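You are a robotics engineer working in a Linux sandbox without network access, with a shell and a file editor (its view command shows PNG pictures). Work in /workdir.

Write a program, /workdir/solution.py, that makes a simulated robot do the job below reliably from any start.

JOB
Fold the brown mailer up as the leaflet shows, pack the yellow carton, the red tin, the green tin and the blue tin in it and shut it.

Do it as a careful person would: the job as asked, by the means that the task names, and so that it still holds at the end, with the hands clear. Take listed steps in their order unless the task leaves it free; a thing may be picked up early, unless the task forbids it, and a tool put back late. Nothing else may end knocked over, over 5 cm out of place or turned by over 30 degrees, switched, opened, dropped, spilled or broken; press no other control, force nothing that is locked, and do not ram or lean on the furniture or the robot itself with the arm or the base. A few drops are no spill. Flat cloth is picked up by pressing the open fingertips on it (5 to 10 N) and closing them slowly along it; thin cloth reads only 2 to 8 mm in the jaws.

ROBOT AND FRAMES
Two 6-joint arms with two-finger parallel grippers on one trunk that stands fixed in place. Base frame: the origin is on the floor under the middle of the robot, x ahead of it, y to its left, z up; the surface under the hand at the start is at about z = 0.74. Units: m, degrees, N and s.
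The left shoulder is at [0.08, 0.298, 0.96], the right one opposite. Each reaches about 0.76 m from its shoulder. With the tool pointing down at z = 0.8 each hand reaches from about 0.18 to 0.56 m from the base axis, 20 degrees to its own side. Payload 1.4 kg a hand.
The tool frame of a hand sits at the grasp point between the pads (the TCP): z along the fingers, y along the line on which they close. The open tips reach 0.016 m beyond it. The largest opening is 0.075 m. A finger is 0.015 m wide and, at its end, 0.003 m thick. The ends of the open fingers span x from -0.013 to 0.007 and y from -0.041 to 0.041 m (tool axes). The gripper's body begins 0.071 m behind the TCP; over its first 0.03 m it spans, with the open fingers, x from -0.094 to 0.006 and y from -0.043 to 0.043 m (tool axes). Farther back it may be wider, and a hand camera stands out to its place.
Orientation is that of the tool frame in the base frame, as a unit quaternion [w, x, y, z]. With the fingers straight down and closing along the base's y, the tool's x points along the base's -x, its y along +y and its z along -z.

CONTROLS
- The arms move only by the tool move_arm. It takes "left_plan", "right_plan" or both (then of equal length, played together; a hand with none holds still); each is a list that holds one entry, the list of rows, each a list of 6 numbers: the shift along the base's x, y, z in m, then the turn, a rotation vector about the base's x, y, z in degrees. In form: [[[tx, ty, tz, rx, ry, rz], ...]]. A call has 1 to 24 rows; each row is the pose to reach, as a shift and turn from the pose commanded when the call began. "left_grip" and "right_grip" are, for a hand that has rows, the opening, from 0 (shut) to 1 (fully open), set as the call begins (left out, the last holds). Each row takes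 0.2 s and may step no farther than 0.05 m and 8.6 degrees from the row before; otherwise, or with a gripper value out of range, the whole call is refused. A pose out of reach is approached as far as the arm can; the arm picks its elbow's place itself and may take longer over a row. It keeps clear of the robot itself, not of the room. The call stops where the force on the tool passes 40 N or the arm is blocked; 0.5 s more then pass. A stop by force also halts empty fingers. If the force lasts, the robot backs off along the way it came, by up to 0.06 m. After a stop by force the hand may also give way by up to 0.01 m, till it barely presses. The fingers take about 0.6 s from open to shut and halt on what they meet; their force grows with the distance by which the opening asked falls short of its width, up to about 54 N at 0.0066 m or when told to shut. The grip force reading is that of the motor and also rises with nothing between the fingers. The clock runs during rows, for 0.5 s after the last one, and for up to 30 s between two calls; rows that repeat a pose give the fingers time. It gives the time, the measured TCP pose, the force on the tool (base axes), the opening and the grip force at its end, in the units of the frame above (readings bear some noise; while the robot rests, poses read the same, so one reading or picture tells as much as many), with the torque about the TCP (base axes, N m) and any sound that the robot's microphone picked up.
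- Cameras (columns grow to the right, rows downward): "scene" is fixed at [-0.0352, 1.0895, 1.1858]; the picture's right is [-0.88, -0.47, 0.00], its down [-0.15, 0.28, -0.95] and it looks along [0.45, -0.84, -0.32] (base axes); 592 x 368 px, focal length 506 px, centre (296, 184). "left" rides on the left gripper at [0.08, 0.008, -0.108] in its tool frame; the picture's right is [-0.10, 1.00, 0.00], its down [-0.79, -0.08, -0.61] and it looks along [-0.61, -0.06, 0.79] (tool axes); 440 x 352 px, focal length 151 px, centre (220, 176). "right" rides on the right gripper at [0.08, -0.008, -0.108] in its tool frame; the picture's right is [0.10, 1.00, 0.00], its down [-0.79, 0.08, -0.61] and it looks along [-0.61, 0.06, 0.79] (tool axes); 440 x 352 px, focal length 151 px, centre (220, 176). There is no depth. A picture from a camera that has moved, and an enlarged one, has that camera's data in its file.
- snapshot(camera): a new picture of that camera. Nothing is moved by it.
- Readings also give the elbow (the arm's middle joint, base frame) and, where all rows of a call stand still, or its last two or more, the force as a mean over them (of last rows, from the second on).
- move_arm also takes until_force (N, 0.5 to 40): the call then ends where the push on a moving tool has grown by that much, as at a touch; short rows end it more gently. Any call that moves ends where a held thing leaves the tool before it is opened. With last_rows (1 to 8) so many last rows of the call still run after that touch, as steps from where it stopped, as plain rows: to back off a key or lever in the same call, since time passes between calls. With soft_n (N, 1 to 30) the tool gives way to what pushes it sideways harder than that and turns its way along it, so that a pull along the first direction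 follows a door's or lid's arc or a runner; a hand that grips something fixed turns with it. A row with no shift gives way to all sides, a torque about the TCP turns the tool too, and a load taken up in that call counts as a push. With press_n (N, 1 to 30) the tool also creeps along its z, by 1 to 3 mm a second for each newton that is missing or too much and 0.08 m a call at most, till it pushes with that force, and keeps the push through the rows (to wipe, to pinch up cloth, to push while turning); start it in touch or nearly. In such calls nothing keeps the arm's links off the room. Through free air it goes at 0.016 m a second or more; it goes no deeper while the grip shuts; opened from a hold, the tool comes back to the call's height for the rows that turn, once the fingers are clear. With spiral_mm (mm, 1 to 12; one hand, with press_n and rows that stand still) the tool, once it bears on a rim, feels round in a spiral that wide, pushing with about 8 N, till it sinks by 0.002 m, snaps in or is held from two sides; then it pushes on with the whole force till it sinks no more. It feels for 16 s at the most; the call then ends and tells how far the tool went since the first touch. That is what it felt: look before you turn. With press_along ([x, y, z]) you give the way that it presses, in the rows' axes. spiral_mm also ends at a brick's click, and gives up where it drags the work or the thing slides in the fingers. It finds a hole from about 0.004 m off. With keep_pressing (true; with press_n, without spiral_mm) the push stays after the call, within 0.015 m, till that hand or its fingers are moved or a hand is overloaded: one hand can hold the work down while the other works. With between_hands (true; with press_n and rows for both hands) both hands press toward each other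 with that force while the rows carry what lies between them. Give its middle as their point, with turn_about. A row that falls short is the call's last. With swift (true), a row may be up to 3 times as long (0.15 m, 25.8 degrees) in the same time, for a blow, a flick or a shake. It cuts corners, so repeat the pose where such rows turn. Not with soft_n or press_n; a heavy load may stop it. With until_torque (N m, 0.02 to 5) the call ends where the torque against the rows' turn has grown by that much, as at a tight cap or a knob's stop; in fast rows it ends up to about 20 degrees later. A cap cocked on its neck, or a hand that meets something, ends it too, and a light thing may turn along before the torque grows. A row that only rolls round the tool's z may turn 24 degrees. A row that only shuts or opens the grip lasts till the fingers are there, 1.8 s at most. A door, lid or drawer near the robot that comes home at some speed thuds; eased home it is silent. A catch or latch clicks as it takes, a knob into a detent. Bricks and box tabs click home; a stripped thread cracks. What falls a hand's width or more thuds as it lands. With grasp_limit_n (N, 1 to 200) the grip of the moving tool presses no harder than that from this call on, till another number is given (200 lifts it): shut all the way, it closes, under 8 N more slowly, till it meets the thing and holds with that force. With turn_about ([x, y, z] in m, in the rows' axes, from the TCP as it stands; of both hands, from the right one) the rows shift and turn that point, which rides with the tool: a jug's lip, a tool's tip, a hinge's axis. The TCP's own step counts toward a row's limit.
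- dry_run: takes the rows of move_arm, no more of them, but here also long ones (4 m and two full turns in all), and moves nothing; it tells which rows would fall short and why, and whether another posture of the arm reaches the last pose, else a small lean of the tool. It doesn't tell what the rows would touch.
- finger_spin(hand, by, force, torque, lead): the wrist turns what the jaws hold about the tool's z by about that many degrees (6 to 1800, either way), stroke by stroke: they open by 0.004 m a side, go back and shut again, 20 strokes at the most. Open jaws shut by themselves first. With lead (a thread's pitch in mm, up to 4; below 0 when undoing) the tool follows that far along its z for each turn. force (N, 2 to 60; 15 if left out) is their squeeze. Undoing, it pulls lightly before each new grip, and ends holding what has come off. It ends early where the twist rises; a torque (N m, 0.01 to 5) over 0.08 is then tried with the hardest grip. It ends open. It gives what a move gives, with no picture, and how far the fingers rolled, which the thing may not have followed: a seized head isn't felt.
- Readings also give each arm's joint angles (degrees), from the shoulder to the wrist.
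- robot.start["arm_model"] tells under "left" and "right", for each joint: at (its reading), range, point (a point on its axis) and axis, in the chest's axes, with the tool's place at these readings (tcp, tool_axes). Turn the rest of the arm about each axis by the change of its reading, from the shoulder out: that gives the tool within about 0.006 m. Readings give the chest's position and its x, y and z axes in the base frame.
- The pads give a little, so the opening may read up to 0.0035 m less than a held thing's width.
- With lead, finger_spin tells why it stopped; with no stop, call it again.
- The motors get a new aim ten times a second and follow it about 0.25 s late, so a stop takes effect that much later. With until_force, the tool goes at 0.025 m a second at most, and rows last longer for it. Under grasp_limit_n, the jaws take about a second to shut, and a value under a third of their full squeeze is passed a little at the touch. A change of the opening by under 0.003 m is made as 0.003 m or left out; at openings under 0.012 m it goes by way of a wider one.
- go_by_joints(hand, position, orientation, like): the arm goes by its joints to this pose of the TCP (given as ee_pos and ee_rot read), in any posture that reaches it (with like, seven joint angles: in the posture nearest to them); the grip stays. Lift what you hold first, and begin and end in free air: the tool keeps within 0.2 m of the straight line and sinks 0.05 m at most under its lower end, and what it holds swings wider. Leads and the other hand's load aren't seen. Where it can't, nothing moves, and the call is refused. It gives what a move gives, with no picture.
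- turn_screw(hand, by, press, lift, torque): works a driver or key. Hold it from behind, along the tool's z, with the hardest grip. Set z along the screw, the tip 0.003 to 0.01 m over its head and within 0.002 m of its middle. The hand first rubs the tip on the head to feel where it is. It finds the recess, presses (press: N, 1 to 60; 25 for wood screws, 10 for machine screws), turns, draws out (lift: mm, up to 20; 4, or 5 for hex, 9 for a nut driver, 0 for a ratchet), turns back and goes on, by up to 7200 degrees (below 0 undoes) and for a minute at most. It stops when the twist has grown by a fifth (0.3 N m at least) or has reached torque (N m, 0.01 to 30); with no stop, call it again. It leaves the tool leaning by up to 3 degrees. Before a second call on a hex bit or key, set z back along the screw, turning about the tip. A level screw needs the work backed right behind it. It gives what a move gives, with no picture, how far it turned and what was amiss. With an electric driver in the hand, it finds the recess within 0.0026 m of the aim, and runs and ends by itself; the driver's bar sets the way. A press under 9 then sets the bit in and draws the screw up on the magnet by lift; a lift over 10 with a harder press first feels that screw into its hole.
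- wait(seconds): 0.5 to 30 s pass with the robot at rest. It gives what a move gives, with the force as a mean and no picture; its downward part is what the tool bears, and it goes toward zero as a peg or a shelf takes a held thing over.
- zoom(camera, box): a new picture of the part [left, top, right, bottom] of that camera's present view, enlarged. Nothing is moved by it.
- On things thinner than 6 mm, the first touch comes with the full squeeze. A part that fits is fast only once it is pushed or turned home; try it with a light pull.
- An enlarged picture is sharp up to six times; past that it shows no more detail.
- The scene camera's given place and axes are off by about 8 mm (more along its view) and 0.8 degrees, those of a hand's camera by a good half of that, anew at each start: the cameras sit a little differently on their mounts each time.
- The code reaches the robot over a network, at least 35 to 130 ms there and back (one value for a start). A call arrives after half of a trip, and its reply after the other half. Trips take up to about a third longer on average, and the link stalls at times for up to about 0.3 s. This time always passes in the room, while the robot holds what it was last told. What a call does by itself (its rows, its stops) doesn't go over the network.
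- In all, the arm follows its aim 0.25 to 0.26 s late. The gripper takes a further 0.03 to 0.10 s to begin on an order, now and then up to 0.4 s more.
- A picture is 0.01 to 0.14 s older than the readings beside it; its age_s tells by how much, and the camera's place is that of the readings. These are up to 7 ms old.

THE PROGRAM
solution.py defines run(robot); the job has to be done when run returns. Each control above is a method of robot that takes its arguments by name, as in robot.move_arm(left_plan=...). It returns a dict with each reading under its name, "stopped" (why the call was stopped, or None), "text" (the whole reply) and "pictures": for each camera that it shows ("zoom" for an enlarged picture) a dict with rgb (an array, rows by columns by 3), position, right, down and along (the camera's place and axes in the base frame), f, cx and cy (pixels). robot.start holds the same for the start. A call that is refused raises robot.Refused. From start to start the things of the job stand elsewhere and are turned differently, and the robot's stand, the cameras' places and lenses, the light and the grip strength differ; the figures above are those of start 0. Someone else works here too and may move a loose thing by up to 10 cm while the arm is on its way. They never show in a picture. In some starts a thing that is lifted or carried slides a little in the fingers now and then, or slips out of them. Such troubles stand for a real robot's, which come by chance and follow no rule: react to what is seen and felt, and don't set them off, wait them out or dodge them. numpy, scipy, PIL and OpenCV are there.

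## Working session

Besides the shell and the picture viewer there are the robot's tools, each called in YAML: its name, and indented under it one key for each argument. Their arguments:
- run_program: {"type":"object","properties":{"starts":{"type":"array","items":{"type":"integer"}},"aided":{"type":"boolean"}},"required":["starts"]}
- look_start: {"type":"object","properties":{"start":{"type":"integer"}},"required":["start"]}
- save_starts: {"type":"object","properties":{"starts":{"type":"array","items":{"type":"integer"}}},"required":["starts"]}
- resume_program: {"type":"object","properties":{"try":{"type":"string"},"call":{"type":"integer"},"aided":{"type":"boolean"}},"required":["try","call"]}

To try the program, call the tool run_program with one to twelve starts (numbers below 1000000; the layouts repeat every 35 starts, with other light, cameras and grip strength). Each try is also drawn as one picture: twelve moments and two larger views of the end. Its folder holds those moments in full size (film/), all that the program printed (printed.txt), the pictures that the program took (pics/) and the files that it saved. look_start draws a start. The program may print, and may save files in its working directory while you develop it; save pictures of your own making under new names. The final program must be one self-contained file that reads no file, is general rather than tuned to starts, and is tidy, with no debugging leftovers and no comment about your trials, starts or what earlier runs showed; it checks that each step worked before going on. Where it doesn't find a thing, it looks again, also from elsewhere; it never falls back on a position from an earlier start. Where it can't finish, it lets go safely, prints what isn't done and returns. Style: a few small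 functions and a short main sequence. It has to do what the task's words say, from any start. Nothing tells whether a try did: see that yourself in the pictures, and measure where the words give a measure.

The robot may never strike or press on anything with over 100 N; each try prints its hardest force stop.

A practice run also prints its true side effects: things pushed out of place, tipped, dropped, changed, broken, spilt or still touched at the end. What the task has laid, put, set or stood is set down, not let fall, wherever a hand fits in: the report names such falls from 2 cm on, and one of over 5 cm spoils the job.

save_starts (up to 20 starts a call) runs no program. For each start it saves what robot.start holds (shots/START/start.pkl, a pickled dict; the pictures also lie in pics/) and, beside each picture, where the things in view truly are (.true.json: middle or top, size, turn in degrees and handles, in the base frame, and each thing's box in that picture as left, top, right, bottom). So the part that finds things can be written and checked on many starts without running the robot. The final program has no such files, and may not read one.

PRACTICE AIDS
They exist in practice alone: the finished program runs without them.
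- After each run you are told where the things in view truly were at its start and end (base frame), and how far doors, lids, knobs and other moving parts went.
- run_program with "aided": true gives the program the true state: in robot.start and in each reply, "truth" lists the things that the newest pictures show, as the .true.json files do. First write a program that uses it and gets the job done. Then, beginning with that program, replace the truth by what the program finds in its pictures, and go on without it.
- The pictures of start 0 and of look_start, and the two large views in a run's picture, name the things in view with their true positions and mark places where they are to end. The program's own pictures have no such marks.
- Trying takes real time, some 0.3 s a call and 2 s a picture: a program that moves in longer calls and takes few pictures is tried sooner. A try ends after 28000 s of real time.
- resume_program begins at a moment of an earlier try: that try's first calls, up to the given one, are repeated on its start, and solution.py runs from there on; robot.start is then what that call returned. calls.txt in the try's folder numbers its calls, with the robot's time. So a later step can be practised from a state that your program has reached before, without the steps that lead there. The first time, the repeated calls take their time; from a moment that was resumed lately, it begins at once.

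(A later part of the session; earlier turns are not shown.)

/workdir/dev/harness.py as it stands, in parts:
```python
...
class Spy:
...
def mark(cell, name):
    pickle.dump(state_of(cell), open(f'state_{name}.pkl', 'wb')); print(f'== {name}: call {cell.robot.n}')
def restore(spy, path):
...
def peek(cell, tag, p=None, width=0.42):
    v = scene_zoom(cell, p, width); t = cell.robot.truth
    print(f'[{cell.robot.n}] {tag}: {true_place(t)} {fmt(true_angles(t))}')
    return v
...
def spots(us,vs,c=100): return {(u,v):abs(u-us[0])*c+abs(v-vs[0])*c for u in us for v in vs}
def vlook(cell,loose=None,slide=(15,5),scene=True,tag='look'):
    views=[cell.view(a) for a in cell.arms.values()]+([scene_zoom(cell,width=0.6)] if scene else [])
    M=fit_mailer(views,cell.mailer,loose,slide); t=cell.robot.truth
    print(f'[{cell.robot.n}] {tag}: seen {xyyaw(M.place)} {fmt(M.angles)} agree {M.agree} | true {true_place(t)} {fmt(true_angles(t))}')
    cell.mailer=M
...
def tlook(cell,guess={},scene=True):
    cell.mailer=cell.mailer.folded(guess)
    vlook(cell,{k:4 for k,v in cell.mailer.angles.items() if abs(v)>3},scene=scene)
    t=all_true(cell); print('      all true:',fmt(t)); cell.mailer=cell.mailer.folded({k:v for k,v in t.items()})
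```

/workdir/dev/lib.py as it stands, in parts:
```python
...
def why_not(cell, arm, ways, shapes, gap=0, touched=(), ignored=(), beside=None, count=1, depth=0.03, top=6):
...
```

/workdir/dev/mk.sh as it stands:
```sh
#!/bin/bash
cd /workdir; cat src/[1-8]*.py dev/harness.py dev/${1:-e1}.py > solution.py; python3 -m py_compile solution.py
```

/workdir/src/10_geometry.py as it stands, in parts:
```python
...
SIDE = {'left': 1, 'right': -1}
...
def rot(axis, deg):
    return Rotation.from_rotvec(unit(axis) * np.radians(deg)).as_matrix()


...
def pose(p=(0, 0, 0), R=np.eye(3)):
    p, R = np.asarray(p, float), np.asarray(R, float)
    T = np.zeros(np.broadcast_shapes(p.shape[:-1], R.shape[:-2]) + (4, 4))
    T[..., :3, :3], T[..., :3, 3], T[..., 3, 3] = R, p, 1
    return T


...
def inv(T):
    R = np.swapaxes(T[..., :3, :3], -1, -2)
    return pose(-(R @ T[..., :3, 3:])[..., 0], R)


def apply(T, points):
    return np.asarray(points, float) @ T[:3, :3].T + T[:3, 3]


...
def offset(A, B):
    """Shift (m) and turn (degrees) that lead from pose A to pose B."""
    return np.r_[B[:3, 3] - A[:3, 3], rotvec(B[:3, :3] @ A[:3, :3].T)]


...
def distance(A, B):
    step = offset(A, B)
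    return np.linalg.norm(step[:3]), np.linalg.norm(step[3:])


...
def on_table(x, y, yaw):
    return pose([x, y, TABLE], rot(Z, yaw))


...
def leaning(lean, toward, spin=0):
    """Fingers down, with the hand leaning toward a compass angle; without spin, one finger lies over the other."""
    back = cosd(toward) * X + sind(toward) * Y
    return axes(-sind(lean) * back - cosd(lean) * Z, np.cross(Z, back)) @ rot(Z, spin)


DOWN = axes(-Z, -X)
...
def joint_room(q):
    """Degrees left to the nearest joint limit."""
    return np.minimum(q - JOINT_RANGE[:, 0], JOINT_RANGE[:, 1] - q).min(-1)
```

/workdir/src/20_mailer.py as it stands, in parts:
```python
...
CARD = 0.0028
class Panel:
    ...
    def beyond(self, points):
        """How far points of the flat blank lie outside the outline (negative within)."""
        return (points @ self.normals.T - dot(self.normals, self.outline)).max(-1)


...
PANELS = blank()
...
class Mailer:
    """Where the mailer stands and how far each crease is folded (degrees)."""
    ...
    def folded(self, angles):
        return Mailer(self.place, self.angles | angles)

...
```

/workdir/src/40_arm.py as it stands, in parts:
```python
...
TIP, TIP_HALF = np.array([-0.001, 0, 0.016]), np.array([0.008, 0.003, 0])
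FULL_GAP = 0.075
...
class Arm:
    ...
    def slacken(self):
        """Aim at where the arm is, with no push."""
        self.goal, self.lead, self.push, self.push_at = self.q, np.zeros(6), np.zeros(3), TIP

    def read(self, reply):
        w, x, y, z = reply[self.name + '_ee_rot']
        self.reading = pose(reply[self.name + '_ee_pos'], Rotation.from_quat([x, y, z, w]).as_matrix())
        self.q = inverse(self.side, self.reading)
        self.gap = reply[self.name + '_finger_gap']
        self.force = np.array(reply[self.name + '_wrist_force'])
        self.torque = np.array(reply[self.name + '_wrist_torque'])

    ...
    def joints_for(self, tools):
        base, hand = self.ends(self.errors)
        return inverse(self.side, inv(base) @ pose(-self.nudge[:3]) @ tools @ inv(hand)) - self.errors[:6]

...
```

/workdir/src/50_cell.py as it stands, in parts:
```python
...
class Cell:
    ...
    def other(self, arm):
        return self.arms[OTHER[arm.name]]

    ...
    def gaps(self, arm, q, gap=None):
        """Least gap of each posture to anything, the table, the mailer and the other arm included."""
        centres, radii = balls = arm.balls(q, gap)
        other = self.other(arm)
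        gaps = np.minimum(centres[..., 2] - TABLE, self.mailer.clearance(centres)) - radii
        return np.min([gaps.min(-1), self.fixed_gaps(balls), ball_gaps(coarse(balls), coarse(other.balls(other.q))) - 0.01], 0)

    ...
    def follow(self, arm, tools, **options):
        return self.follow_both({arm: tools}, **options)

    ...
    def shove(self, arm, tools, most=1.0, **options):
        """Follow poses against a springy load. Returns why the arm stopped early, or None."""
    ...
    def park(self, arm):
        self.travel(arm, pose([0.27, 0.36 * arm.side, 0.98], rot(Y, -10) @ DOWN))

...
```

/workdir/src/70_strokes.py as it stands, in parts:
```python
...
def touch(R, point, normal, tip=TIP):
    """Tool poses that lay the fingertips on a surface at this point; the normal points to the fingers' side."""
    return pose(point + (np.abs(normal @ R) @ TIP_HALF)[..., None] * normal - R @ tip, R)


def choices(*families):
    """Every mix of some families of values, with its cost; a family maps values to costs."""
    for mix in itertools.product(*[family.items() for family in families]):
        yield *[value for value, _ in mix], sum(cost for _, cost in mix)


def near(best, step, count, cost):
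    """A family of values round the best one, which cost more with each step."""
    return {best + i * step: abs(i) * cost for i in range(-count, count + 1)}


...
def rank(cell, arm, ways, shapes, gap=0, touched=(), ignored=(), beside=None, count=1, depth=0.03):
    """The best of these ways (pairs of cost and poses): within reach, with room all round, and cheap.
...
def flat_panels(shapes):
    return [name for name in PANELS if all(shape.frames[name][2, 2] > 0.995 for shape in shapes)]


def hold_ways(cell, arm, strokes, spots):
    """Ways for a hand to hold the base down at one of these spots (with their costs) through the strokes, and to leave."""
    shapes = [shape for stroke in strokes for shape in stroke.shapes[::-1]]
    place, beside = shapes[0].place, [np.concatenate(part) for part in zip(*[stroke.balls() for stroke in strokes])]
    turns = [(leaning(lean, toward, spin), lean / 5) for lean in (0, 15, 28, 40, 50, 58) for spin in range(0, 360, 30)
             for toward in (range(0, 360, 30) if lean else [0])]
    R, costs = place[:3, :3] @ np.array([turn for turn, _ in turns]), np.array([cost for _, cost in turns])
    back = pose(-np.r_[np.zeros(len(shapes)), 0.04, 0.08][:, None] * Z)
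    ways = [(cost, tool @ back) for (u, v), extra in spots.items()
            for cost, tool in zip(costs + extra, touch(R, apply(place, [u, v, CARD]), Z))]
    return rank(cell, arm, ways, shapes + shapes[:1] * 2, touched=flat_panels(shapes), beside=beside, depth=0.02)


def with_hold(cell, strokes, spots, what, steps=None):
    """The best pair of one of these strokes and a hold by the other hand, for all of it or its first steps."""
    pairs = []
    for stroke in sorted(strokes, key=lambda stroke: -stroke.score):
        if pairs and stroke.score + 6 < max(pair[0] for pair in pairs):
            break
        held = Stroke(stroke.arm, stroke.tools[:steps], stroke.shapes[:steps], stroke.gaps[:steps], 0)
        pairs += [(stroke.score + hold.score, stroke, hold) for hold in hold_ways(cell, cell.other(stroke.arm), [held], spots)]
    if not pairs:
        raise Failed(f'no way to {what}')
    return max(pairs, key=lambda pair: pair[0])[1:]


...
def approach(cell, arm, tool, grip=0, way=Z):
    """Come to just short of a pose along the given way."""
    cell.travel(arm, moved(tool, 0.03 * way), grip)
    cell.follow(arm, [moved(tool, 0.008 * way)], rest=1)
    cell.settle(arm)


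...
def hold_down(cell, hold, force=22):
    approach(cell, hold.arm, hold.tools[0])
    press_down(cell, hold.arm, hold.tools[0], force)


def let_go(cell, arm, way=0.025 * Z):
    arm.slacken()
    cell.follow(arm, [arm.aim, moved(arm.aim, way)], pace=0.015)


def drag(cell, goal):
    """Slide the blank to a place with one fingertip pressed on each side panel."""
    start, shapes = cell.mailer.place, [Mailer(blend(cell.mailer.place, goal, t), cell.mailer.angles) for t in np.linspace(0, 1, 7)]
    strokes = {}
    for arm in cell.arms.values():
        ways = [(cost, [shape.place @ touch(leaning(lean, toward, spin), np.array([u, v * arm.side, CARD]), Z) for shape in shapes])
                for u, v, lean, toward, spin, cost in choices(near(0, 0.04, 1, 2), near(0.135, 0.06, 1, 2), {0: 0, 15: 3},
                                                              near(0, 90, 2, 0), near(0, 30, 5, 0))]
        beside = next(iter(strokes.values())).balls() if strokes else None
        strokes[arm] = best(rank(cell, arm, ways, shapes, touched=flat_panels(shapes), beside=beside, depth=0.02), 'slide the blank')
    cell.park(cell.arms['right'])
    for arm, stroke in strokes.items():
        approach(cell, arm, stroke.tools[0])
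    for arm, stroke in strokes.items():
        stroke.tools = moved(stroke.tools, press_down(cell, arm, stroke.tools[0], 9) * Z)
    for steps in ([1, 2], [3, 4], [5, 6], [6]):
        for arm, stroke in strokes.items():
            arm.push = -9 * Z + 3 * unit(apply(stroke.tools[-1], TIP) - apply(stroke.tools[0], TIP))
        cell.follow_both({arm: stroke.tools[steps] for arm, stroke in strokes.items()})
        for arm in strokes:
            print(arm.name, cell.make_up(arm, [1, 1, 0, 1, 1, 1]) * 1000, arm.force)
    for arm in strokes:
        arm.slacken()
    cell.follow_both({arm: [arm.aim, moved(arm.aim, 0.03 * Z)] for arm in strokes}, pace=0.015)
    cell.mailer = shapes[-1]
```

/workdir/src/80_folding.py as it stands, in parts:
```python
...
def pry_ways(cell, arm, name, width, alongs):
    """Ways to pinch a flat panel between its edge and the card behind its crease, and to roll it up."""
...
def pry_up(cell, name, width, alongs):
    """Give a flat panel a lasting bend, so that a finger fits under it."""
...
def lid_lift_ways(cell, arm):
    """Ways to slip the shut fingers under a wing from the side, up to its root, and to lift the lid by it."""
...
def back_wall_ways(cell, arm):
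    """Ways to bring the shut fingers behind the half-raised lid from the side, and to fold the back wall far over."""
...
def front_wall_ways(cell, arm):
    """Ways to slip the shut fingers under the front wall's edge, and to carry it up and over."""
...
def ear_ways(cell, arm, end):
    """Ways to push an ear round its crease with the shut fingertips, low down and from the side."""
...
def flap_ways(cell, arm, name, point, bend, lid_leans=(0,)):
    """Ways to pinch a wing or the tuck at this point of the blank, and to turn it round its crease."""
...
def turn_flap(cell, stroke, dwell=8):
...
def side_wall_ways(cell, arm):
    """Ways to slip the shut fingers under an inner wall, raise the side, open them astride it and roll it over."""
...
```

resume_program:
  try: "049_start14"
  call: 237
  aided: true

```text
start 14: the program ran to its end; ended at 609 s after 119 calls; force stops 0; side effects: none; picture: runs/050_start14/film.png
truly, at the start (base frame, m): brown mailer middle [0.372, 0.043, 0.741], turned -92.0 degrees; yellow carton middle [0.529, -0.175, 0.751], turned -54.0 degrees; brown mailer inside top [0.376, 0.043, 0.743], turned -92.0 degrees; red tin middle [0.313, 0.359, 0.75], turned 120.0 degrees; green tin middle [0.526, 0.245, 0.75], turned -123.0 degrees; blue tin middle [0.27, -0.25, 0.75], turned -76.0 degrees; brown mailer right front ear middle [0.272, -0.082, 0.741], turned to -0.0 degrees (shut 90.0, open 0.0); brown mailer right outer wall middle [0.367, -0.093, 0.741], turned to 0.0 degrees (shut 90.0, open 0.0); brown mailer front wall middle [0.276, 0.047, 0.741], turned to 0.0 degrees (shut 90.0, open 0.0); brown mailer right wall top middle [0.365, -0.129, 0.741], turned to 0.0 degrees (shut 90.0, open 0.0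); brown mailer right inner wall middle [0.364, -0.164, 0.741], turned to 0.0 degrees (shut 90.0, open 0.0); brown mailer left front ear middle [0.282, 0.175, 0.741], turned to -0.0 degrees (shut 90.0, open 0.0); brown mailer left outer wall middle [0.378, 0.179, 0.741], turned to 0.0 degrees (shut 90.0, open 0.0); brown mailer left wall top middle [0.379, 0.215, 0.741], turned to 0.0 degrees (shut 90.0, open 0.0); brown mailer right back ear middle [0.462, -0.089, 0.741], turned to 0.0 degrees (shut 90.0, open 0.0); brown mailer left inner wall middle [0.381, 0.25, 0.741], turned to 0.0 degrees (shut 90.0, open 0.0)
truly, at the end (base frame, m): brown mailer middle [0.388, -0.08, 0.741], turned -84.0 degrees; yellow carton middle [0.427, -0.598, 0.751], turned 0.0 degrees; brown mailer inside top [0.392, -0.08, 0.743], turned -84.0 degrees; red tin middle [0.313, 0.359, 0.75], turned 120.0 degrees; green tin middle [0.422, 0.448, 0.75], turned 90.0 degrees; blue tin middle [0.305, -0.603, 0.75], turned 32.0 degrees; brown mailer left outer wall middle [0.373, 0.055, 0.741], turned to -0.0 degrees (shut 90.0, open 0.0); brown mailer left wall top middle [0.369, 0.091, 0.742], turned to 0.2 degrees (shut 90.0, open 0.0); brown mailer right outer wall middle [0.403, -0.215, 0.742], turned to 0.0 degrees (shut 90.0, open 0.0); brown mailer right front ear middle [0.312, -0.218, 0.758], turned to -0.8 degrees (shut 90.0, open 0.0); brown mailer right wall top middle [0.407, -0.251, 0.742], turned to 0.2 degrees (shut 90.0, open 0.0); brown mailer left inner wall middle [0.365, 0.126, 0.742], turned to 0.3 degrees (shut 90.0, open 0.0); brown mailer left front ear middle [0.284, 0.038, 0.758], turned to -0.3 degrees (shut 90.0, open 0.0); brown mailer left back ear middle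 [0.453, 0.054, 0.771], turned to -21.9 degrees (shut 90.0, open 0.0); brown mailer right inner wall middle [0.41, -0.286, 0.742], turned to 0.2 degrees (shut 90.0, open 0.0); brown mailer right back ear middle [0.481, -0.197, 0.771], turned to -22.0 degrees (shut 90.0, open 0.0)
truly, parts that move: brown mailer right front ear turns from 90 (shut) to 0 (open) degrees: -0 at the start, -0.8 to -0 on the way, -0.8 at the end; brown mailer right outer wall turns from 90 (shut) to 0 (open) degrees: 0 at the start, 0 to 2 on the way, 0 at the end; brown mailer front wall turns from 90 (shut) to 0 (open) degrees: 0 at the start, 0 to 63.8 on the way, 32 at the end; brown mailer right wall top turns from 90 (shut) to 0 (open) degrees: 0 at the start, -0.7 to 1.5 on the way, 0.2 at the end; brown mailer right inner wall turns from 90 (shut) to 0 (open) degrees: 0 at the start, 0 to 1.1 on the way, 0.2 at the end; brown mailer left front ear turns from 90 (shut) to 0 (open) degrees: -0 at the start, -0.3 to -0 on the way, -0.3 at the end; brown mailer left outer wall turns from 90 (shut) to 0 (open) degrees: 0 at the start, 0 to 0.5 on the way, -0 at the end; brown mailer left wall top turns from 90 (shut) to 0 (open) degrees: 0 at the start, -0.8 to 0.4 on the way, 0.2 at the end
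 lid=4 LBE=-21 RBE=-22 RW=24 agree 528 | true [399. -58. -33. 741.   0.] RW=25 LBE=-22 RBE=-22 lid=2
      all true: RW=25 LBE=-22 RBE=-22 lid=2
== back: call 272
1.6 10.5 [ 0.5 -0.5 -0.8] [ 0.  0. -1.] [  -0.  -200.     2.8]
[ 0.8  0.6 23.9] [  -0.7 -203.2    1.6   -0.7 -203.2    1.6]
   [-4.5  6.9  5.2] [ 1.1 -0.3 21.5] [-1.6  0.5 -1.6] None
[294] step: [433. -86. -45. 741.   0.] front=62 RBE=-22 RW=25
   [-5.1  5.6  2.7] [ 1.9 -2.2 22.2] [4.3 4.8 1.9] None
[296] step: [437. -91. -47. 742.   0.] front=56 RBE=-22 RW=25
   [-3.   4.6  1.9] [ 0.8 -0.6 22.5] [3.2 3.9 1.5] None
[298] step: [437. -91. -47. 742.   0.] front=56 RBE=-22 RW=25
[300] end: [437. -91. -47. 742.   0.] front=56 RBE=-22 RW=25
[303] released: [438. -91. -47. 742.   0.] RBE=-22 front=33 RW=25 back=89
[307] look: seen [428.5 -86.5 -46.3] front=83 back=84 lid=2 LFE=-9 LBE=-28 RFE=-18 RBE=-23 RW=27 agree 218 | true [437. -91. -47. 742.   0.] RW=25 RBE=-22 front=33 back=89
      all true: RBE=-22 front=33 RW=25 back=89
== front: call 307
left 12.950812427095642 [ 7.5 -2.9  6.2]
right 3.3822190911175904 [-6.2  0.1  3.4]
left 2.9516522266336924 [ 7.6 -2.6  7.5]
right 5.008586951970591 [-6.9 -0.4  5.4]
left 3.3973076180251116 [ 5.  -1.2  7. ]
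right 2.0998502461670983 [-7.5 -0.4  6.5]
left 3.1847493643229923 [ 5.1 -1.4  5.9]
right 1.0388339044224895 [-3.9 -1.2  6.2]
[333] look: seen [390.3 -77.1   1.6] front=31 back=81 LBE=-28 RBE=-22 RW=25 agree 393 | true [395. -77.   2. 741.   0.] RBE=-22 RW=25 front=32
left 3.759725568130094 [ 5.1 -1.  12.2]
right 2.1761848656735716 [-0.2  5.1 12. ]
left 5.880485108702583 [6.  0.3 9.8]
right 2.706386701780013 [-0.4  6.4 13.3]
left 4.514946576534865 [ 8.2 -1.3 10.2]
right 2.8187610227862803 [-1.4  4.1 10.9]
left 1.1621771988607799 [ 3.6  1.1 10.2]
right 2.754002128307736 [-2.2  2.6 14.6]
[356] look: seen [383.1 -80.4   6. ] front=31 back=81 LBE=-28 RBE=-22 RW=25 agree 437 | true [388. -80.   6. 741.   0.] LBE=-22 RBE=-22
== pose2: call 356
Traceback (most recent call last):
  File "solution.py", line 1377, in run
    experiment(spy)
    ~~~~~~~~~~^^^^^
  File "solution.py", line 1466, in experiment
    s,h=with_hold(cell,flap_ways(cell,arm,'right wing',(0.218,-0.127),-24),spots((0,-0.02,0.02),(0.06,0.03)),'wing'); show(cell,s,h)
        ~~~~~~~~~^^^^^^^^^^^^^^^^^^^^^^^^^^^^^^^^^^^^^^^^^^^^^^^^^^^^^^^^^^^^^^^^^^^^^^^^^^^^^^^^^^^^^^^^^^^^^^^^^^^
  File "solution.py", line 993, in with_hold
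    raise Failed(f'no way to {what}')
<run_path>.Failed: no way to wing
```

```bash
cd /workdir && cut -c1-200 runs/050*/printed.txt | head -38
```

```text
11.2 9.0 [-0.1  0.8 -0.5] [-0.  -0.3 -1. ] [  0.  185.    3.6]
[ 1.3  0.6 22.6] [ -2.8 184.1  -1.6  -2.8 184.1  -1.6]
   [ 5.9 -2.3  1. ] [ 1.4  1.3 23.7] [-0.4  0.3 -1.3] None
[259] step: [403. -61. -32. 741.   0.] RW=25 LBE=-2 RBE=-2 lid=7 back=137
   [ 4.6 -8.4 15.6] [-0.6  1.8 22.9] [ 0.5 -0.8 -7.7] None
[261] step: [399. -58. -33. 741.   0.] RW=25 RBE=-11 LBE=-11 lid=14 back=143
   [  1.8 -10.8  20.4] [-0.5  1.8 24.1] [ 2.5 -2.1 -3.8] None
[263] step: [399. -58. -33. 741.   0.] RW=25 RBE=-19 LBE=-19 lid=14 back=146
[265] end: [399. -58. -33. 741.   0.] RW=25 RBE=-44 LBE=-44 lid=7 back=152
[268] released: [399. -58. -33. 741.   0.] RW=25 LBE=-22 RBE=-22 lid=2
[272] look: seen [394.5 -59.2 -33.2] front=28 back=90 lid=4 LBE=-21 RBE=-22 RW=24 agree 528 | true [399. -58. -33. 741.   0.] RW=25 LBE=-22 RBE=-22 lid=2
      all true: RW=25 LBE=-22 RBE=-22 lid=2
== back: call 272
1.6 10.5 [ 0.5 -0.5 -0.8] [ 0.  0. -1.] [  -0.  -200.     2.8]
[ 0.8  0.6 23.9] [  -0.7 -203.2    1.6   -0.7 -203.2    1.6]
   [-4.5  6.9  5.2] [ 1.1 -0.3 21.5] [-1.6  0.5 -1.6] None
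[294] step: [433. -86. -45. 741.   0.] front=62 RBE=-22 RW=25
   [-5.1  5.6  2.7] [ 1.9 -2.2 22.2] [4.3 4.8 1.9] None
[296] step: [437. -91. -47. 742.   0.] front=56 RBE=-22 RW=25
   [-3.   4.6  1.9] [ 0.8 -0.6 22.5] [3.2 3.9 1.5] None
[298] step: [437. -91. -47. 742.   0.] front=56 RBE=-22 RW=25
[300] end: [437. -91. -47. 742.   0.] front=56 RBE=-22 RW=25
[303] released: [438. -91. -47. 742.   0.] RBE=-22 front=33 RW=25 back=89
[307] look: seen [428.5 -86.5 -46.3] front=83 back=84 lid=2 LFE=-9 LBE=-28 RFE=-18 RBE=-23 RW=27 agree 218 | true [437. -91. -47. 742.   0.] RW=25 RBE=-22 front=33 back=89
      all true: RBE=-22 front=33 RW=25 back=89
== front: call 307
left 12.950812427095642 [ 7.5 -2.9  6.2]
right 3.3822190911175904 [-6.2  0.1  3.4]
left 2.9516522266336924 [ 7.6 -2.6  7.5]
right 5.008586951970591 [-6.9 -0.4  5.4]
left 3.3973076180251116 [ 5.  -1.2  7. ]
right 2.0998502461670983 [-7.5 -0.4  6.5]
left 3.1847493643229923 [ 5.1 -1.4  5.9]
right 1.0388339044224895 [-3.9 -1.2  6.2]
[333] look: seen [390.3 -77.1   1.6] front=31 back=81 LBE=-28 RBE=-22 RW=25 agree 393 | true [395. -77.   2. 741.   0.] RBE=-22 RW=25 front=32
left 3.759725568130094 [ 5.1 -1.  12.2]
right 2.1761848656735716 [-0.2  5.1 12. ]
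left 5.880485108702583 [6.  0.3 9.8]
```

```bash
cd /workdir && python3 - <<'E'
p='src/70_strokes.py'; s=open(p).read()
old=s[s.index("    turns = [(leaning(lean, toward, spin), lean / 5)"):s.index("def with_hold")]
new='''    turns = list(choices(near(0, 15, 12, 0), near(0, 12, 3, 1.5)))
    R, costs = np.array([rot(Z, spin) @ rot(Y, pitch) @ DOWN for spin, pitch, _ in turns]), np.array([cost for *_, cost in turns])
    back, holds = pose(-np.r_[np.zeros(len(shapes)), 0.04, 0.08][:, None] * Z), []
    for gap in (FULL_GAP, 0.045):
        ways = []
        for (u, v), extra in spots.items():
            tips = [u, v, 0] + np.array([1, -1])[:, None, None] * R[:, :, 1] * (gap / 2 + 0.002)
            under = [name for name in flat_panels(shapes) if PANELS[name].beyond(np.array([u, v, 0])) < 0]
            borne = (PANELS[under[0]].beyond(tips) < -0.005).all(0)
            ways += [(cost + extra + 70 * (FULL_GAP - gap), place @ tool @ back)
                     for cost, tool in zip(costs[borne], touch(R[borne], np.array([u, v, CARD]), Z))]
        holds += rank(cell, arm, ways, shapes + shapes[:1] * 2, gap, flat_panels(shapes), beside=beside, depth=0.02)
    return holds


'''
s=s.replace(old,new)
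s=s.replace("approach(cell, hold.arm, hold.tools[0])","approach(cell, hold.arm, hold.tools[0], hold.gaps[0])")
open(p,'w').write(s)
E
cat > dev/t.py <<'E'
exec(open('/workdir/dev/lib.py').read()); exec(open('/workdir/dev/harness.py').read()); exec(open('/workdir/dev/e11.py').read())
class R: start=None; Refused=Exception
cell=restore(Spy(R),'/workdir/runs/049_start14/state_lifted.pkl')
L,Rr=cell.arms['left'],cell.arms['right']
def top(ss): return f'{max([s.score for s in ss],default=-99):.0f}'
def pair(ss,sp):
    try:
        s,h=with_hold(cell,ss,sp,''); return f'{s.score:.0f}/{h.score:.0f}'
    except Failed: return top(ss)+'/--'
for P in [(0.40,-0.06,-35),(0.39,-0.08,-38)]:
    cell.mailer=Mailer(on_table(*P),{'front':27,'right wing':15}); o=[pair(front_wall_ways(cell,L),spots((0.04,0.055),(0,-0.04,0.04)))]
    cell.mailer=cell.mailer.folded({'front':87}); o+=[pair(lid_lift_ways(cell,Rr),spots((0,-0.015),(0.03,0.06,0)))]
    cell.mailer=cell.mailer.folded({'back':50,'right wing':25}); o+=[pair(back_wall_ways(cell,Rr),spots((0,0.02,-0.02),(0.19,0.205)))]
    print(P,o)
for P in itertools.product((0.34,0.37,0.40),(-0.08,-0.03),(-8,0,8)):
    A={'front':87,'back':89,'lid':2,'right wing':25,'left back ear':-15,'right back ear':-15,'left front ear':-12,'right front ear':-12}
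    cell.mailer=Mailer(on_table(*P),A)
    o=['wing',pair(flap_ways(cell,Rr,'right wing',(0.218,-0.127),-24),spots((0,-0.02),(0.06,0.03)))]
    cell.mailer=cell.mailer.folded({'right wing':-8})
    for side in SIDE:
        a=cell.arms[side]
        o+=[side,'pry']+[top([s for b in cell.arms.values() for s in pry_ways(cell,b,side+' inner',w,al)]) for w,al in ((0.0643,{0:0,-0.008:1}),(0.0668,{-0.035:0}))]
        o+=['ears']+[pair(ear_ways(cell,a,e),spots((0,-0.02),(0,-0.03*a.side,-0.06*a.side))) for e in ('front','back')]
    cell.mailer=cell.mailer.folded({f'{s} {e} ear':85 for s in SIDE for e in ('front','back')}|{'left inner':17,'right inner':17})
    o+=['side']+[pair(side_wall_ways(cell,a),spots((0,-0.02),(-0.03*a.side,-0.06*a.side))) for a in (L,Rr)]
    print(P,*o)
E
time python3 dev/t.py
```

```text
(0.4, -0.06, -35) ['5/9', '12/7', '12/8']
(0.39, -0.08, -38) ['4/10', '12/7', '12/8']
(0.34, -0.08, -8) wing 2/2 left pry 3 5 ears -0/4 4/4 right pry -99 -99 ears -99/-- 7/0 side -6/2 -99/--
(0.34, -0.08, 0) wing 7/3 left pry 0 -11 ears -2/-2 7/-2 right pry -99 -99 ears -0/5 4/5 side -99/-- -99/--
(0.34, -0.08, 8) wing 9/5 left pry -99 -99 ears -99/-- 9/-1 right pry 4 -14 ears 1/5 2/5 side -99/-- -4/5
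(0.34, -0.03, -8) wing 10/2 left pry 3 -14 ears -0/5 3/5 right pry -99 -99 ears -99/-- 9/-1 side -6/5 -99/--
(0.34, -0.03, 0) wing 6/2 left pry -99 -99 ears -2/3 7/3 right pry -99 -99 ears -2/3 6/3 side -99/-- -99/--
(0.34, -0.03, 8) wing 6/5 left pry -99 -99 ears -99/-- 9/-1 right pry 4 -14 ears -0/5 4/5 side -99/-- -4/5
(0.37, -0.08, -8) wing 1/4 left pry 3 -1 ears 3/4 3/4 right pry -4 -99 ears -2/4 6/5 side 2/2 -4/2
(0.37, -0.08, 0) wing 7/4 left pry 3 7 ears -0/4 7/4 right pry 4 -1 ears -0/4 4/5 side -4/2 -2/2
(0.37, -0.08, 8) wing 9/5 left pry 0 -99 ears -2/4 9/4 right pry 4 -1 ears 4/5 2/5 side -6/2 2/5
(0.37, -0.03, -8) wing 10/4 left pry 3 -1 ears 3/5 -1/5 right pry -4 -99 ears -2/4 7/5 side 2/4 -4/2
(0.37, -0.03, 0) wing 5/4 left pry 3 -1 ears -1/4 4/4 right pry 4 -1 ears -0/4 4/5 side -4/2 -2/2
(0.37, -0.03, 8) wing -3/4 left pry -4 -99 ears -2/4 9/4 right pry 4 -1 ears 4/5 2/5 side -6/2 2/5
(0.4, -0.08, -8) wing 1/4 left pry 3 -1 ears 4/4 -99/-- right pry 4 -1 ears -0/4 4/6 side 2/2 2/2
(0.4, -0.08, 0) wing -3/4 left pry 3 -1 ears 3/4 4/6 right pry 4 -1 ears 6/4 2/6 side 2/2 2/2
(0.4, -0.08, 8) wing 6/5 left pry 3 8 ears 0/4 7/6 right pry 4 -1 ears 9/5 -99/-- side 2/2 0/5
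(0.4, -0.03, -8) wing 9/4 left pry 3 -1 ears 4/5 -99/-- right pry 4 -1 ears -2/4 6/6 side 2/3 2/2
(0.4, -0.03, 0) wing -2/4 left pry 3 -1 ears 3/4 2/4 right pry 4 -1 ears 6/4 4/6 side 2/2 2/2
(0.4, -0.03, 8) wing -99/-- left pry 3 -1 ears -0/3 6/6 right pry 4 -1 ears 9/5 -99/-- side 2/2 2/3
real	3m22.159s
user	3m18.743s
sys	0m3.416s
```

```bash
cd /workdir && cat > dev/e11.py <<'E'
def go(cell,arm,tools,most=1,look=False):
    for t in tools:
        why=cell.shove(arm,[t],most); print('  ',arm.force,cell.other(arm).force,offset(arm.tool,t)[:3]*1000,why)
        if look: peek(cell,'step')
def show(cell,s,h): print(f'{s.score:.1f} {h.score:.1f}',s.tools[0][:3,2],h.tools[0][:3,2],apply(inv(cell.mailer.place),apply(h.tools[0],TIP))*1000,h.gaps[0])
def experiment(spy):
    cell = restore(spy,'/workdir/runs/048_start14/state_pried.pkl')
    arm=cell.arms['left']
    s,h=with_hold(cell,front_wall_ways(cell,arm),spots((0.04,0.055),(0,-0.04,0.04)),'front'); show(cell,s,h)
    cell.park(arm); hold_down(cell,h,24); print(h.arm.force,tips(cell,h.arm))
    approach(cell,arm,s.tools[0]); cell.follow(arm,s.tools[:2],pace=0.006); cell.shove(arm,s.tools[2:-2]); go(cell,arm,s.tools[[-2,-1,-1]],1.3,True)
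    cell.robot.wait(seconds=10); peek(cell,'end'); arm.slacken()
    cell.follow(arm,s.tools[-2:-7:-1]); let_go(cell,arm,-0.06*arm.tool[:3,2]); let_go(cell,h.arm,-0.08*h.arm.tool[:3,2])
    tlook(cell,{'front':87,'left front ear':-12,'right front ear':-12})
    mark(cell,'front')
    arm=cell.arms['right']
    s,h=with_hold(cell,lid_lift_ways(cell,arm),spots((0,-0.015),(0.03,0.06,0)),'lid'); show(cell,s,h)
    cell.park(arm); hold_down(cell,h); print(h.arm.force,tips(cell,h.arm))
    approach(cell,arm,s.tools[0]); cell.follow(arm,s.tools[:3],pace=0.006); cell.shove(arm,s.tools[3:],0.5); cell.robot.wait(seconds=5); peek(cell,'lifted')
    arm.slacken(); cell.follow(arm,s.tools[[5,4]]); let_go(cell,arm,-0.08*arm.tool[:3,2]); let_go(cell,h.arm,0.08*Z)
    tlook(cell,{'back':50,'right wing':25})
    mark(cell,'lifted')
    s,h=with_hold(cell,back_wall_ways(cell,arm),spots((0,0.02,-0.02),(0.19,0.205)),'back'); show(cell,s,h)
    hold_down(cell,h,24); print(h.arm.force,tips(cell,h.arm))
    approach(cell,arm,s.tools[0],way=-s.tools[0][:3,2]); cell.follow(arm,s.tools[:2],pace=0.006); cell.shove(arm,s.tools[2:-2]); go(cell,arm,s.tools[[-2,-1,-1]],1.3,True)
    cell.robot.wait(seconds=10); peek(cell,'end'); arm.slacken()
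    cell.follow(arm,s.tools[-2:-7:-1]); let_go(cell,arm,-0.08*arm.tool[:3,2]); let_go(cell,h.arm,0.08*Z)
    tlook(cell,{'back':88,'left back ear':-15,'right back ear':-15})
    mark(cell,'back')
    goal=on_table(0.395,-0.06,0)
    for i in range(3):
        if np.max(np.divide(distance(cell.mailer.place,goal),(0.012,3)))<1: break
        drag(cell,goal); vlook(cell,{'back':2,'front':2,'lid':2},slide=(20,8))
    mark(cell,'pose2')
    for side in SIDE:
        pry_up(cell,side+' inner',0.0643,{0:0,-0.008:1})
        tlook(cell,{side+' inner':16})
    mark(cell,'inners')
    arm=cell.arms['right']
    s,h=with_hold(cell,flap_ways(cell,arm,'right wing',(0.218,-0.127),-24),spots((0,-0.02,0.02),(0.06,0.03)),'wing'); show(cell,s,h)
    cell.park(arm); hold_down(cell,h); turn_flap(cell,s); let_go(cell,h.arm,0.08*Z); tlook(cell,{'right wing':-8})
    mark(cell,'wing')
E
sed -i "s/            print(arm.name, cell.make_up(arm, \[1, 1, 0, 1, 1, 1\]) \* 1000, arm.force)/            cell.make_up(arm, [1, 1, 0, 1, 1, 1])/" src/70_strokes.py; dev/mk.sh e11
```

```text
(no output)
```

resume_program:
  try: "048_start14"
  call: 212
  aided: true

```text
start 14: the program ran to its end; ended at 640 s after 163 calls; force stops 0; side effects: none; picture: runs/051_start14/film.png
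truly, at the start (base frame, m): brown mailer middle [0.372, 0.043, 0.741], turned -92.0 degrees; yellow carton middle [0.529, -0.175, 0.751], turned -54.0 degrees; brown mailer inside top [0.376, 0.043, 0.743], turned -92.0 degrees; red tin middle [0.313, 0.359, 0.75], turned 120.0 degrees; green tin middle [0.526, 0.245, 0.75], turned -123.0 degrees; blue tin middle [0.27, -0.25, 0.75], turned -76.0 degrees; brown mailer right front ear middle [0.272, -0.082, 0.741], turned to -0.0 degrees (shut 90.0, open 0.0); brown mailer right outer wall middle [0.367, -0.093, 0.741], turned to 0.0 degrees (shut 90.0, open 0.0); brown mailer front wall middle [0.276, 0.047, 0.741], turned to 0.0 degrees (shut 90.0, open 0.0); brown mailer right wall top middle [0.365, -0.129, 0.741], turned to 0.0 degrees (shut 90.0, open 0.0); brown mailer right inner wall middle [0.364, -0.164, 0.741], turned to 0.0 degrees (shut 90.0, open 0.0); brown mailer left front ear middle [0.282, 0.175, 0.741], turned to -0.0 degrees (shut 90.0, open 0.0); brown mailer left outer wall middle [0.378, 0.179, 0.741], turned to 0.0 degrees (shut 90.0, open 0.0); brown mailer left wall top middle [0.379, 0.215, 0.741], turned to 0.0 degrees (shut 90.0, open 0.0); brown mailer right back ear middle [0.462, -0.089, 0.741], turned to 0.0 degrees (shut 90.0, open 0.0); brown mailer left inner wall middle [0.381, 0.25, 0.741], turned to 0.0 degrees (shut 90.0, open 0.0)
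truly, at the end (base frame, m): brown mailer middle [0.404, -0.06, 0.742], turned -93.0 degrees; yellow carton middle [0.427, -0.598, 0.751], turned 0.0 degrees; brown mailer inside top [0.408, -0.06, 0.743], turned -93.0 degrees; red tin middle [0.313, 0.359, 0.75], turned 120.0 degrees; green tin middle [0.422, 0.448, 0.75], turned 90.0 degrees; blue tin middle [0.305, -0.603, 0.75], turned 32.0 degrees; brown mailer right inner wall middle [0.395, -0.266, 0.748], turned to 12.9 degrees (shut 90.0, open 0.0); brown mailer right wall top middle [0.396, -0.231, 0.742], turned to -1.4 degrees (shut 90.0, open 0.0); brown mailer right front ear middle [0.319, -0.182, 0.771], turned to -24.9 degrees (shut 90.0, open 0.0); brown mailer right outer wall middle [0.398, -0.195, 0.742], turned to 0.1 degrees (shut 90.0, open 0.0); brown mailer right back ear middle [0.474, -0.19, 0.772], turned to -18.2 degrees (shut 90.0, open 0.0); brown mailer right lid wing middle [0.466, -0.177, 0.87], turned to 19.4 degrees (shut 90.0, open 0.0); brown mailer front wall middle [0.337, -0.057, 0.774], turned to 84.5 degrees (shut 90.0, open 0.0); brown mailer back wall middle [0.471, -0.063, 0.774], turned to 84.7 degrees (shut 90.0, open 0.0); brown mailer lid middle [0.479, -0.063, 0.868], turned to 0.6 degrees (shut 90.0, open 0.0); brown mailer tuck flap middle [0.487, -0.063, 0.959], turned to 0.2 degrees (shut 90.0, open 0.0)
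truly, parts that move: brown mailer right front ear turns from 90 (shut) to 0 (open) degrees: -0 at the start, -47.3 to -0 on the way, -24.9 at the end; brown mailer right outer wall turns from 90 (shut) to 0 (open) degrees: 0 at the start, -0.2 to 0.2 on the way, 0.1 at the end; brown mailer front wall turns from 90 (shut) to 0 (open) degrees: 0 at the start, 0 to 151.7 on the way, 84.5 at the end; brown mailer right wall top turns from 90 (shut) to 0 (open) degrees: 0 at the start, -2.3 to 7.7 on the way, -1.4 at the end; brown mailer right inner wall turns from 90 (shut) to 0 (open) degrees: 0 at the start, -0.1 to 36.3 on the way, 12.9 at the end; brown mailer left front ear turns from 90 (shut) to 0 (open) degrees: -0 at the start, -47.3 to -0 on the way, -24.9 at the end; brown mailer left outer wall turns from 90 (shut) to 0 (open) degrees: 0 at the start, -0.2 to 0.5 on the way, 0.1 at the end; brown mailer left wall top turns from 90 (shut) to 0 (open) degrees: 0 at the start, -1.7 to 8.3 on the way, -1.5 at the end
 [396. -58. -36. 741.   0.] RW=18 RBE=-38 lid=4 back=150 RFE=-25 LBE=-38
[303] look: seen [392.3 -59.5 -36. ] front=83 back=90 LFE=-24 LBE=-22 RFE=-26 RBE=-18 RW=18 agree 621 | true [396. -58. -36. 742.   0.] RW=19 RBE=-18 LFE=-25 LBE=-18
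      all true: RW=19 RBE=-18 LFE=-25 LBE=-18
== back: call 303
[326] look: seen [399.4 -63.5  -2.8] front=83 back=85 LFE=-25 LBE=-18 RFE=-26 RBE=-18 RW=19 agree 463 | true [403. -61.  -3. 741.   0.] LFE=-25 RBE=-18 RFE=-25 RW=19
== pose2: call 326
pry left inner left 4.18907962015539 51.50000000000001 [ 0.4 -0.  -0.9]
[ 0.7 -1.7 21.8] 0.0745 [ -7.4 247.8  -1.4  -7.2 173.3   0.5]
[-0.4  0.7 23.5] 0.0691 [ -7.3 245.6  -1.4  -7.1 176.5   0.3]
[-1.2  1.4 23. ] 0.0682 [ -6.5 242.   13.8  -6.4 175.    1.3] 7.3
[-0.2 -0.4 20. ] 0.0652 [ -4.1 235.1  29.4  -3.9 175.5   3. ] 20.0
[-0.4 -0.9 17.7] 0.0644 [ -3.9 226.4  42.   -3.6 174.7   3.6] 34.2
[ 0.   0.8 13.5] 0.0581 [ -3.9 215.7  49.8  -3.7 178.2   5.4] 50.5
[351] look: seen [400.  -59.7  -2.7] front=84 back=85 LFE=-26 LBE=-20 LI=12 RFE=-25 RBE=-18 RW=18 agree 583 | true [404. -60.  -2. 742.   0.] LI=16 LFE=-25 LBE=-18 front=84 back=85
      all true: LI=16 LFE=-25 LBE=-18 front=84 back=85
pry right inner right 3.311365108728342 51.500000000000014 [ 0.4  0.  -0.9]
[-2.7 -0.9 25.9] 0.0749 [ -18.7 -169.7    0.   -18.6 -244.6   -1.3]
[-2.2 -0.6 26.3] 0.0704 [ -18.9 -172.    -0.2  -18.9 -242.4   -1.4]
[-2.5 -2.6 25.9] 0.0691 [ -18.2 -171.8    0.9  -17.8 -239.3   15.5] 8.0
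[ 1.   1.7 20.8] 0.0644 [ -13.7 -175.3    4.4  -13.9 -233.4   32.3] 22.1
[-1.2 -0.3 18.3] 0.0635 [ -12.7 -174.1    5.1  -12.9 -224.    44.4] 36.3
[ 0.9 -1.1 10.6] 0.0488 [ -15.3 -176.3    6.3  -15.6 -207.7   43.6] 16.9
[375] look: seen [400.2 -59.9  -3. ] front=85 back=85 LFE=-29 LBE=-17 LT=-2 LI=13 RFE=-25 RBE=-18 RW=17 RI=11 agree 606 | true [404. -60.  -3. 742.   0.] RI=13 RFE=-25 RBE=-18 RW=19 front=84 back=85
      all true: RI=13 RFE=-25 RBE=-18 RW=19 front=84 back=85
== inners: call 375
Traceback (most recent call last):
  File "solution.py", line 1383, in run
    experiment(spy)
    ~~~~~~~~~~^^^^^
  File "solution.py", line 1482, in experiment
    s,h=with_hold(cell,flap_ways(cell,arm,'right wing',(0.218,-0.127),-24),spots((0,-0.02,0.02),(0.06,0.03)),'wing'); show(cell,s,h)
        ~~~~~~~~~^^^^^^^^^^^^^^^^^^^^^^^^^^^^^^^^^^^^^^^^^^^^^^^^^^^^^^^^^^^^^^^^^^^^^^^^^^^^^^^^^^^^^^^^^^^^^^^^^^^
  File "solution.py", line 999, in with_hold
    raise Failed(f'no way to {what}')
<run_path>.Failed: no way to wing
```

```bash
cd /workdir && cut -c1-200 runs/051*/printed.txt | head -36
```

```text
4.5 9.9 [ 0.4 -0.5 -0.8] [ 0.  0. -1.] [40.   0.   2.8] 0.045
[ 2.8  2.9 22.1] [ 23.5  13.   -0.3  55.1 -18.8  -0.1]
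   [-9.5  6.7  8.6] [ 1.2  1.2 22.7] [-2.8  2.  -4.8] None
[236] step: [394. -59. -36. 741.   0.] LFE=-10 front=140 RFE=-10
   [-11.8   6.4  15.2] [ 2.6  0.5 22.7] [-3.5  2.1 -5.8] None
[238] step: [395. -60. -36. 741.   0.] LFE=-28 front=148 RFE=-28
   [-8.9  5.1 13.5] [ 1.4  1.7 23.6] [-4.1  3.2 -3.4] None
[240] step: [395. -60. -36. 741.   0.] LFE=-42 front=151 RFE=-42
[242] end: [395. -60. -36. 741.   0.] LFE=-47 front=152 RFE=-47
[248] look: seen [391.7 -60.7 -36.6] front=89 LFE=-25 RFE=-23 RW=13 agree 815 | true [395. -60. -36. 741.   0.] LFE=-25 front=90 RFE=-25
      all true: LFE=-25 front=90 RFE=-25
== front: call 248
12.0 4.3 [ 0.5  0.7 -0.6] [ 0.5 -0.4 -0.8] [ 0.  30.   7.5] 0.075
[-5.1  4.8 26. ] [-7.3 67.5  1.  -7.2 -7.   1.3]
[265] lifted: [401. -61. -34. 741.   0.] RW=26 front=90 back=97 lid=6 LFE=-25
[271] look: seen [397.6 -63.4 -34.3] front=90 back=49 LFE=-25 RFE=-28 RW=24 agree 566 | true [401. -61. -34. 741.   0.] RW=26 front=90 LFE=-25 back=48 RFE=-25
      all true: RW=26 front=90 LFE=-25 back=48 RFE=-25
== lifted: call 271
11.8 7.5 [-0.1  0.8 -0.5] [-0.  -0.4 -0.9] [  0.  205.    6.1] 0.075
[ 1.4  1.9 21.5] [-36.8 186.3   0.6  27.8 223.3  -0.1]
   [ 5.3 -2.7  0.8] [ 1.3  1.  20.5] [-0.6  0.6 -1.7] None
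[291] step: [401. -62. -34. 742.   0.] RW=26 lid=5 back=136 RFE=-25
   [  2.4 -11.9  15.2] [ 2.   2.7 19.8] [ 2.4 -1.8 -7.6] None
[293] step: [396. -58. -36. 741.   0.] RW=24 RBE=-10 lid=12 LBE=-10 back=142 RFE=-25
   [-2.1 -9.3 20.2] [ 2.1  2.5 20.5] [ 4.1 -2.5 -3.8] None
[295] step: [396. -58. -36. 741.   0.] RW=20 RBE=-18 lid=11 back=146 LBE=-18 RFE=-25
[297] end: [396. -58. -36. 741.   0.] RW=18 RBE=-38 lid=4 back=150 RFE=-25 LBE=-38
[303] look: seen [392.3 -59.5 -36. ] front=83 back=90 LFE=-24 LBE=-22 RFE=-26 RBE=-18 RW=18 agree 621 | true [396. -58. -36. 742.   0.] RW=19 RBE=-18 LFE=-25 LBE=-18
      all true: RW=19 RBE=-18 LFE=-25 LBE=-18
== back: call 303
[326] look: seen [399.4 -63.5  -2.8] front=83 back=85 LFE=-25 LBE=-18 RFE=-26 RBE=-18 RW=19 agree 463 | true [403. -61.  -3. 741.   0.] LFE=-25 RBE=-18 RFE=-25 RW=19
== pose2: call 326
pry left inner left 4.18907962015539 51.50000000000001 [ 0.4 -0.  -0.9]
[ 0.7 -1.7 21.8] 0.0745 [ -7.4 247.8  -1.4  -7.2 173.3   0.5]
[-0.4  0.7 23.5] 0.0691 [ -7.3 245.6  -1.4  -7.1 176.5   0.3]
[-1.2  1.4 23. ] 0.0682 [ -6.5 242.   13.8  -6.4 175.    1.3] 7.3
```

```bash
cd /workdir && cat > dev/t.py <<'E'
exec(open('/workdir/dev/lib.py').read()); exec(open('/workdir/dev/harness.py').read()); exec(open('/workdir/dev/e11.py').read())
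class R: start=None; Refused=Exception
cell=restore(Spy(R),'/workdir/runs/051_start14/state_inners.pkl')
L,Rr=cell.arms['left'],cell.arms['right']
print([s.score for s in flap_ways(cell,Rr,'right wing',(0.218,-0.127),-24)])
def r2(cell,arm,ways,shapes,*a,**k):
    for c,t in ways: q=arm.joints_for(np.array(t)); print(c,t[1][:3,2],t[1][:3,0],joint_room(q).min().round(),q[0],q[-1])
    return why_not(cell,arm,ways,shapes,*a,**k)
rank=r2
np.set_printoptions(precision=1)
flap_ways(cell,Rr,'right wing',(0.218,-0.127),-24)
E
python3 dev/t.py
```

```text
[]
2.0 [-0.3 -0.7 -0.7] [-0.2 -0.7  0.7] -39.0 [ 31.1  79.5  13.  127.1 113.5 -32.1] [ 35.3  52.4  62.6  79.  130.6 -73.8]
2.0 [-0.3 -0.7 -0.7] [ 0.2  0.7 -0.7] -45.0 [ 26.4  72.3  13.  132.6 116.3 144. ] [ 27.1  46.2  60.1  81.1 132.2  95.7]
1.5 [-0.3 -0.5 -0.8] [-0.3 -0.8  0.5] -31.0 [ 28.3  73.3  13.  119.4 106.7 -38.9] [ 31.2  47.1  63.4  76.6 117.  -81. ]
1.5 [-0.3 -0.5 -0.8] [ 0.3  0.8 -0.5] -36.0 [ 22.   66.9  13.  123.9 109.2 135.3] [ 21.3  43.9  59.8  78.6 117.9  88.1]
1.0 [-0.2 -0.2 -1. ] [-0.3 -0.9  0.3] -24.0 [ 24.5  67.8  13.  112.5  98.3 -44.9] [ 26.   44.2  62.3  76.8 102.7 -87.1]
1.0 [-0.2 -0.2 -1. ] [ 0.3  0.9 -0.3] -11.0 [ 16.6  45.7  47.8  98.5 100.  127.4] [ 15.1  44.5  57.5  79.1 103.3  81.9]
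0.5 [-0.1  0.  -1. ] [-0.4 -0.9  0. ] -2.0 [ 19.6  47.9  44.6  90.2  88.3 -50.1] [ 20.   43.8  59.5  79.2  88.3 -93.1]
0.5 [-0.1  0.  -1. ] [ 0.4  0.9 -0. ] -3.0 [ 10.2  32.1  70.6  80.2  88.8 120.5] [ 9.1 47.7 53.7 81.7 88.9 76. ]
0.0 [ 0.   0.2 -1. ] [-0.4 -0.9 -0.2] 4.0 [ 13.7  33.3  68.   72.7  76.7 -54.7] [ 13.9  46.1  55.   83.8  73.9 -99.6]
0.0 [ 0.   0.2 -1. ] [0.4 0.9 0.2] 1.0 [  3.3  23.9  86.9  65.9  75.9 114.5] [ 3.8 53.4 48.  86.6 75.2 70. ]
0.5 [ 0.1  0.5 -0.9] [-0.4 -0.8 -0.5] -3.0 [  7.   23.8  84.8  58.8  63.5 -58.7] [   8.    51.4   48.    91.4   60.3 -107.4]
0.5 [ 0.1  0.5 -0.9] [0.4 0.8 0.5] -6.0 [ -3.6  19.9  99.7  53.4  61.7 109.5] [-0.6 61.8 39.6 94.4 62.4 63. ]
1.0 [ 0.2  0.7 -0.7] [-0.3 -0.7 -0.7] -16.0 [ -0.   18.1  98.6  46.   49.1 -61.6] [   2.8   61.    36.1  104.2   47.8 -117.6]
1.0 [ 0.2  0.7 -0.7] [0.3 0.7 0.7] -21.0 [ -9.5  20.2 109.9  41.3  46.9 105.6] [ -3.9  75.6  22.7 108.7  50.6  54.2]
1.5 [ 0.3  0.8 -0.5] [-0.3 -0.5 -0.8] -39.0 [ -6.6  16.3 110.3  32.2  34.  -62.7] [  -1.4   77.8   13.   127.    37.5 -132.4]
1.5 [ 0.3  0.8 -0.5] [0.3 0.5 0.8] -35.0 [-13.8  24.4 117.7  28.   32.  104. ] [ -5.9  86.9  13.  122.7  40.4  41.9]
2.0 [ 0.3  0.9 -0.3] [-0.2 -0.2 -1. ] -56.0 [-11.8  18.  121.4  11.6  19.1 -57.8] [  -4.4   85.2   13.   144.1   30.4 -154. ]
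2.0 [ 0.3  0.9 -0.3] [0.2 0.2 1. ] -49.0 [-15.8  31.5 124.6   6.8  17.3 109.8] [ -6.7  94.5  13.  137.   32.5  23.6]
18 ways 1 in reach; best reach 4.206004528750157
8 cost 0.0 reach 4 [ 0.   0.2 -1. ] [-0.4 -0.9 -0.2] [(('tuck', 3), np.float64(-10.4)), (('tuck', 2), np.float64(-1.6)), (('tuck', 1), np.float64(0.3)), (('lid', 3), np.float64(7.0))]
```

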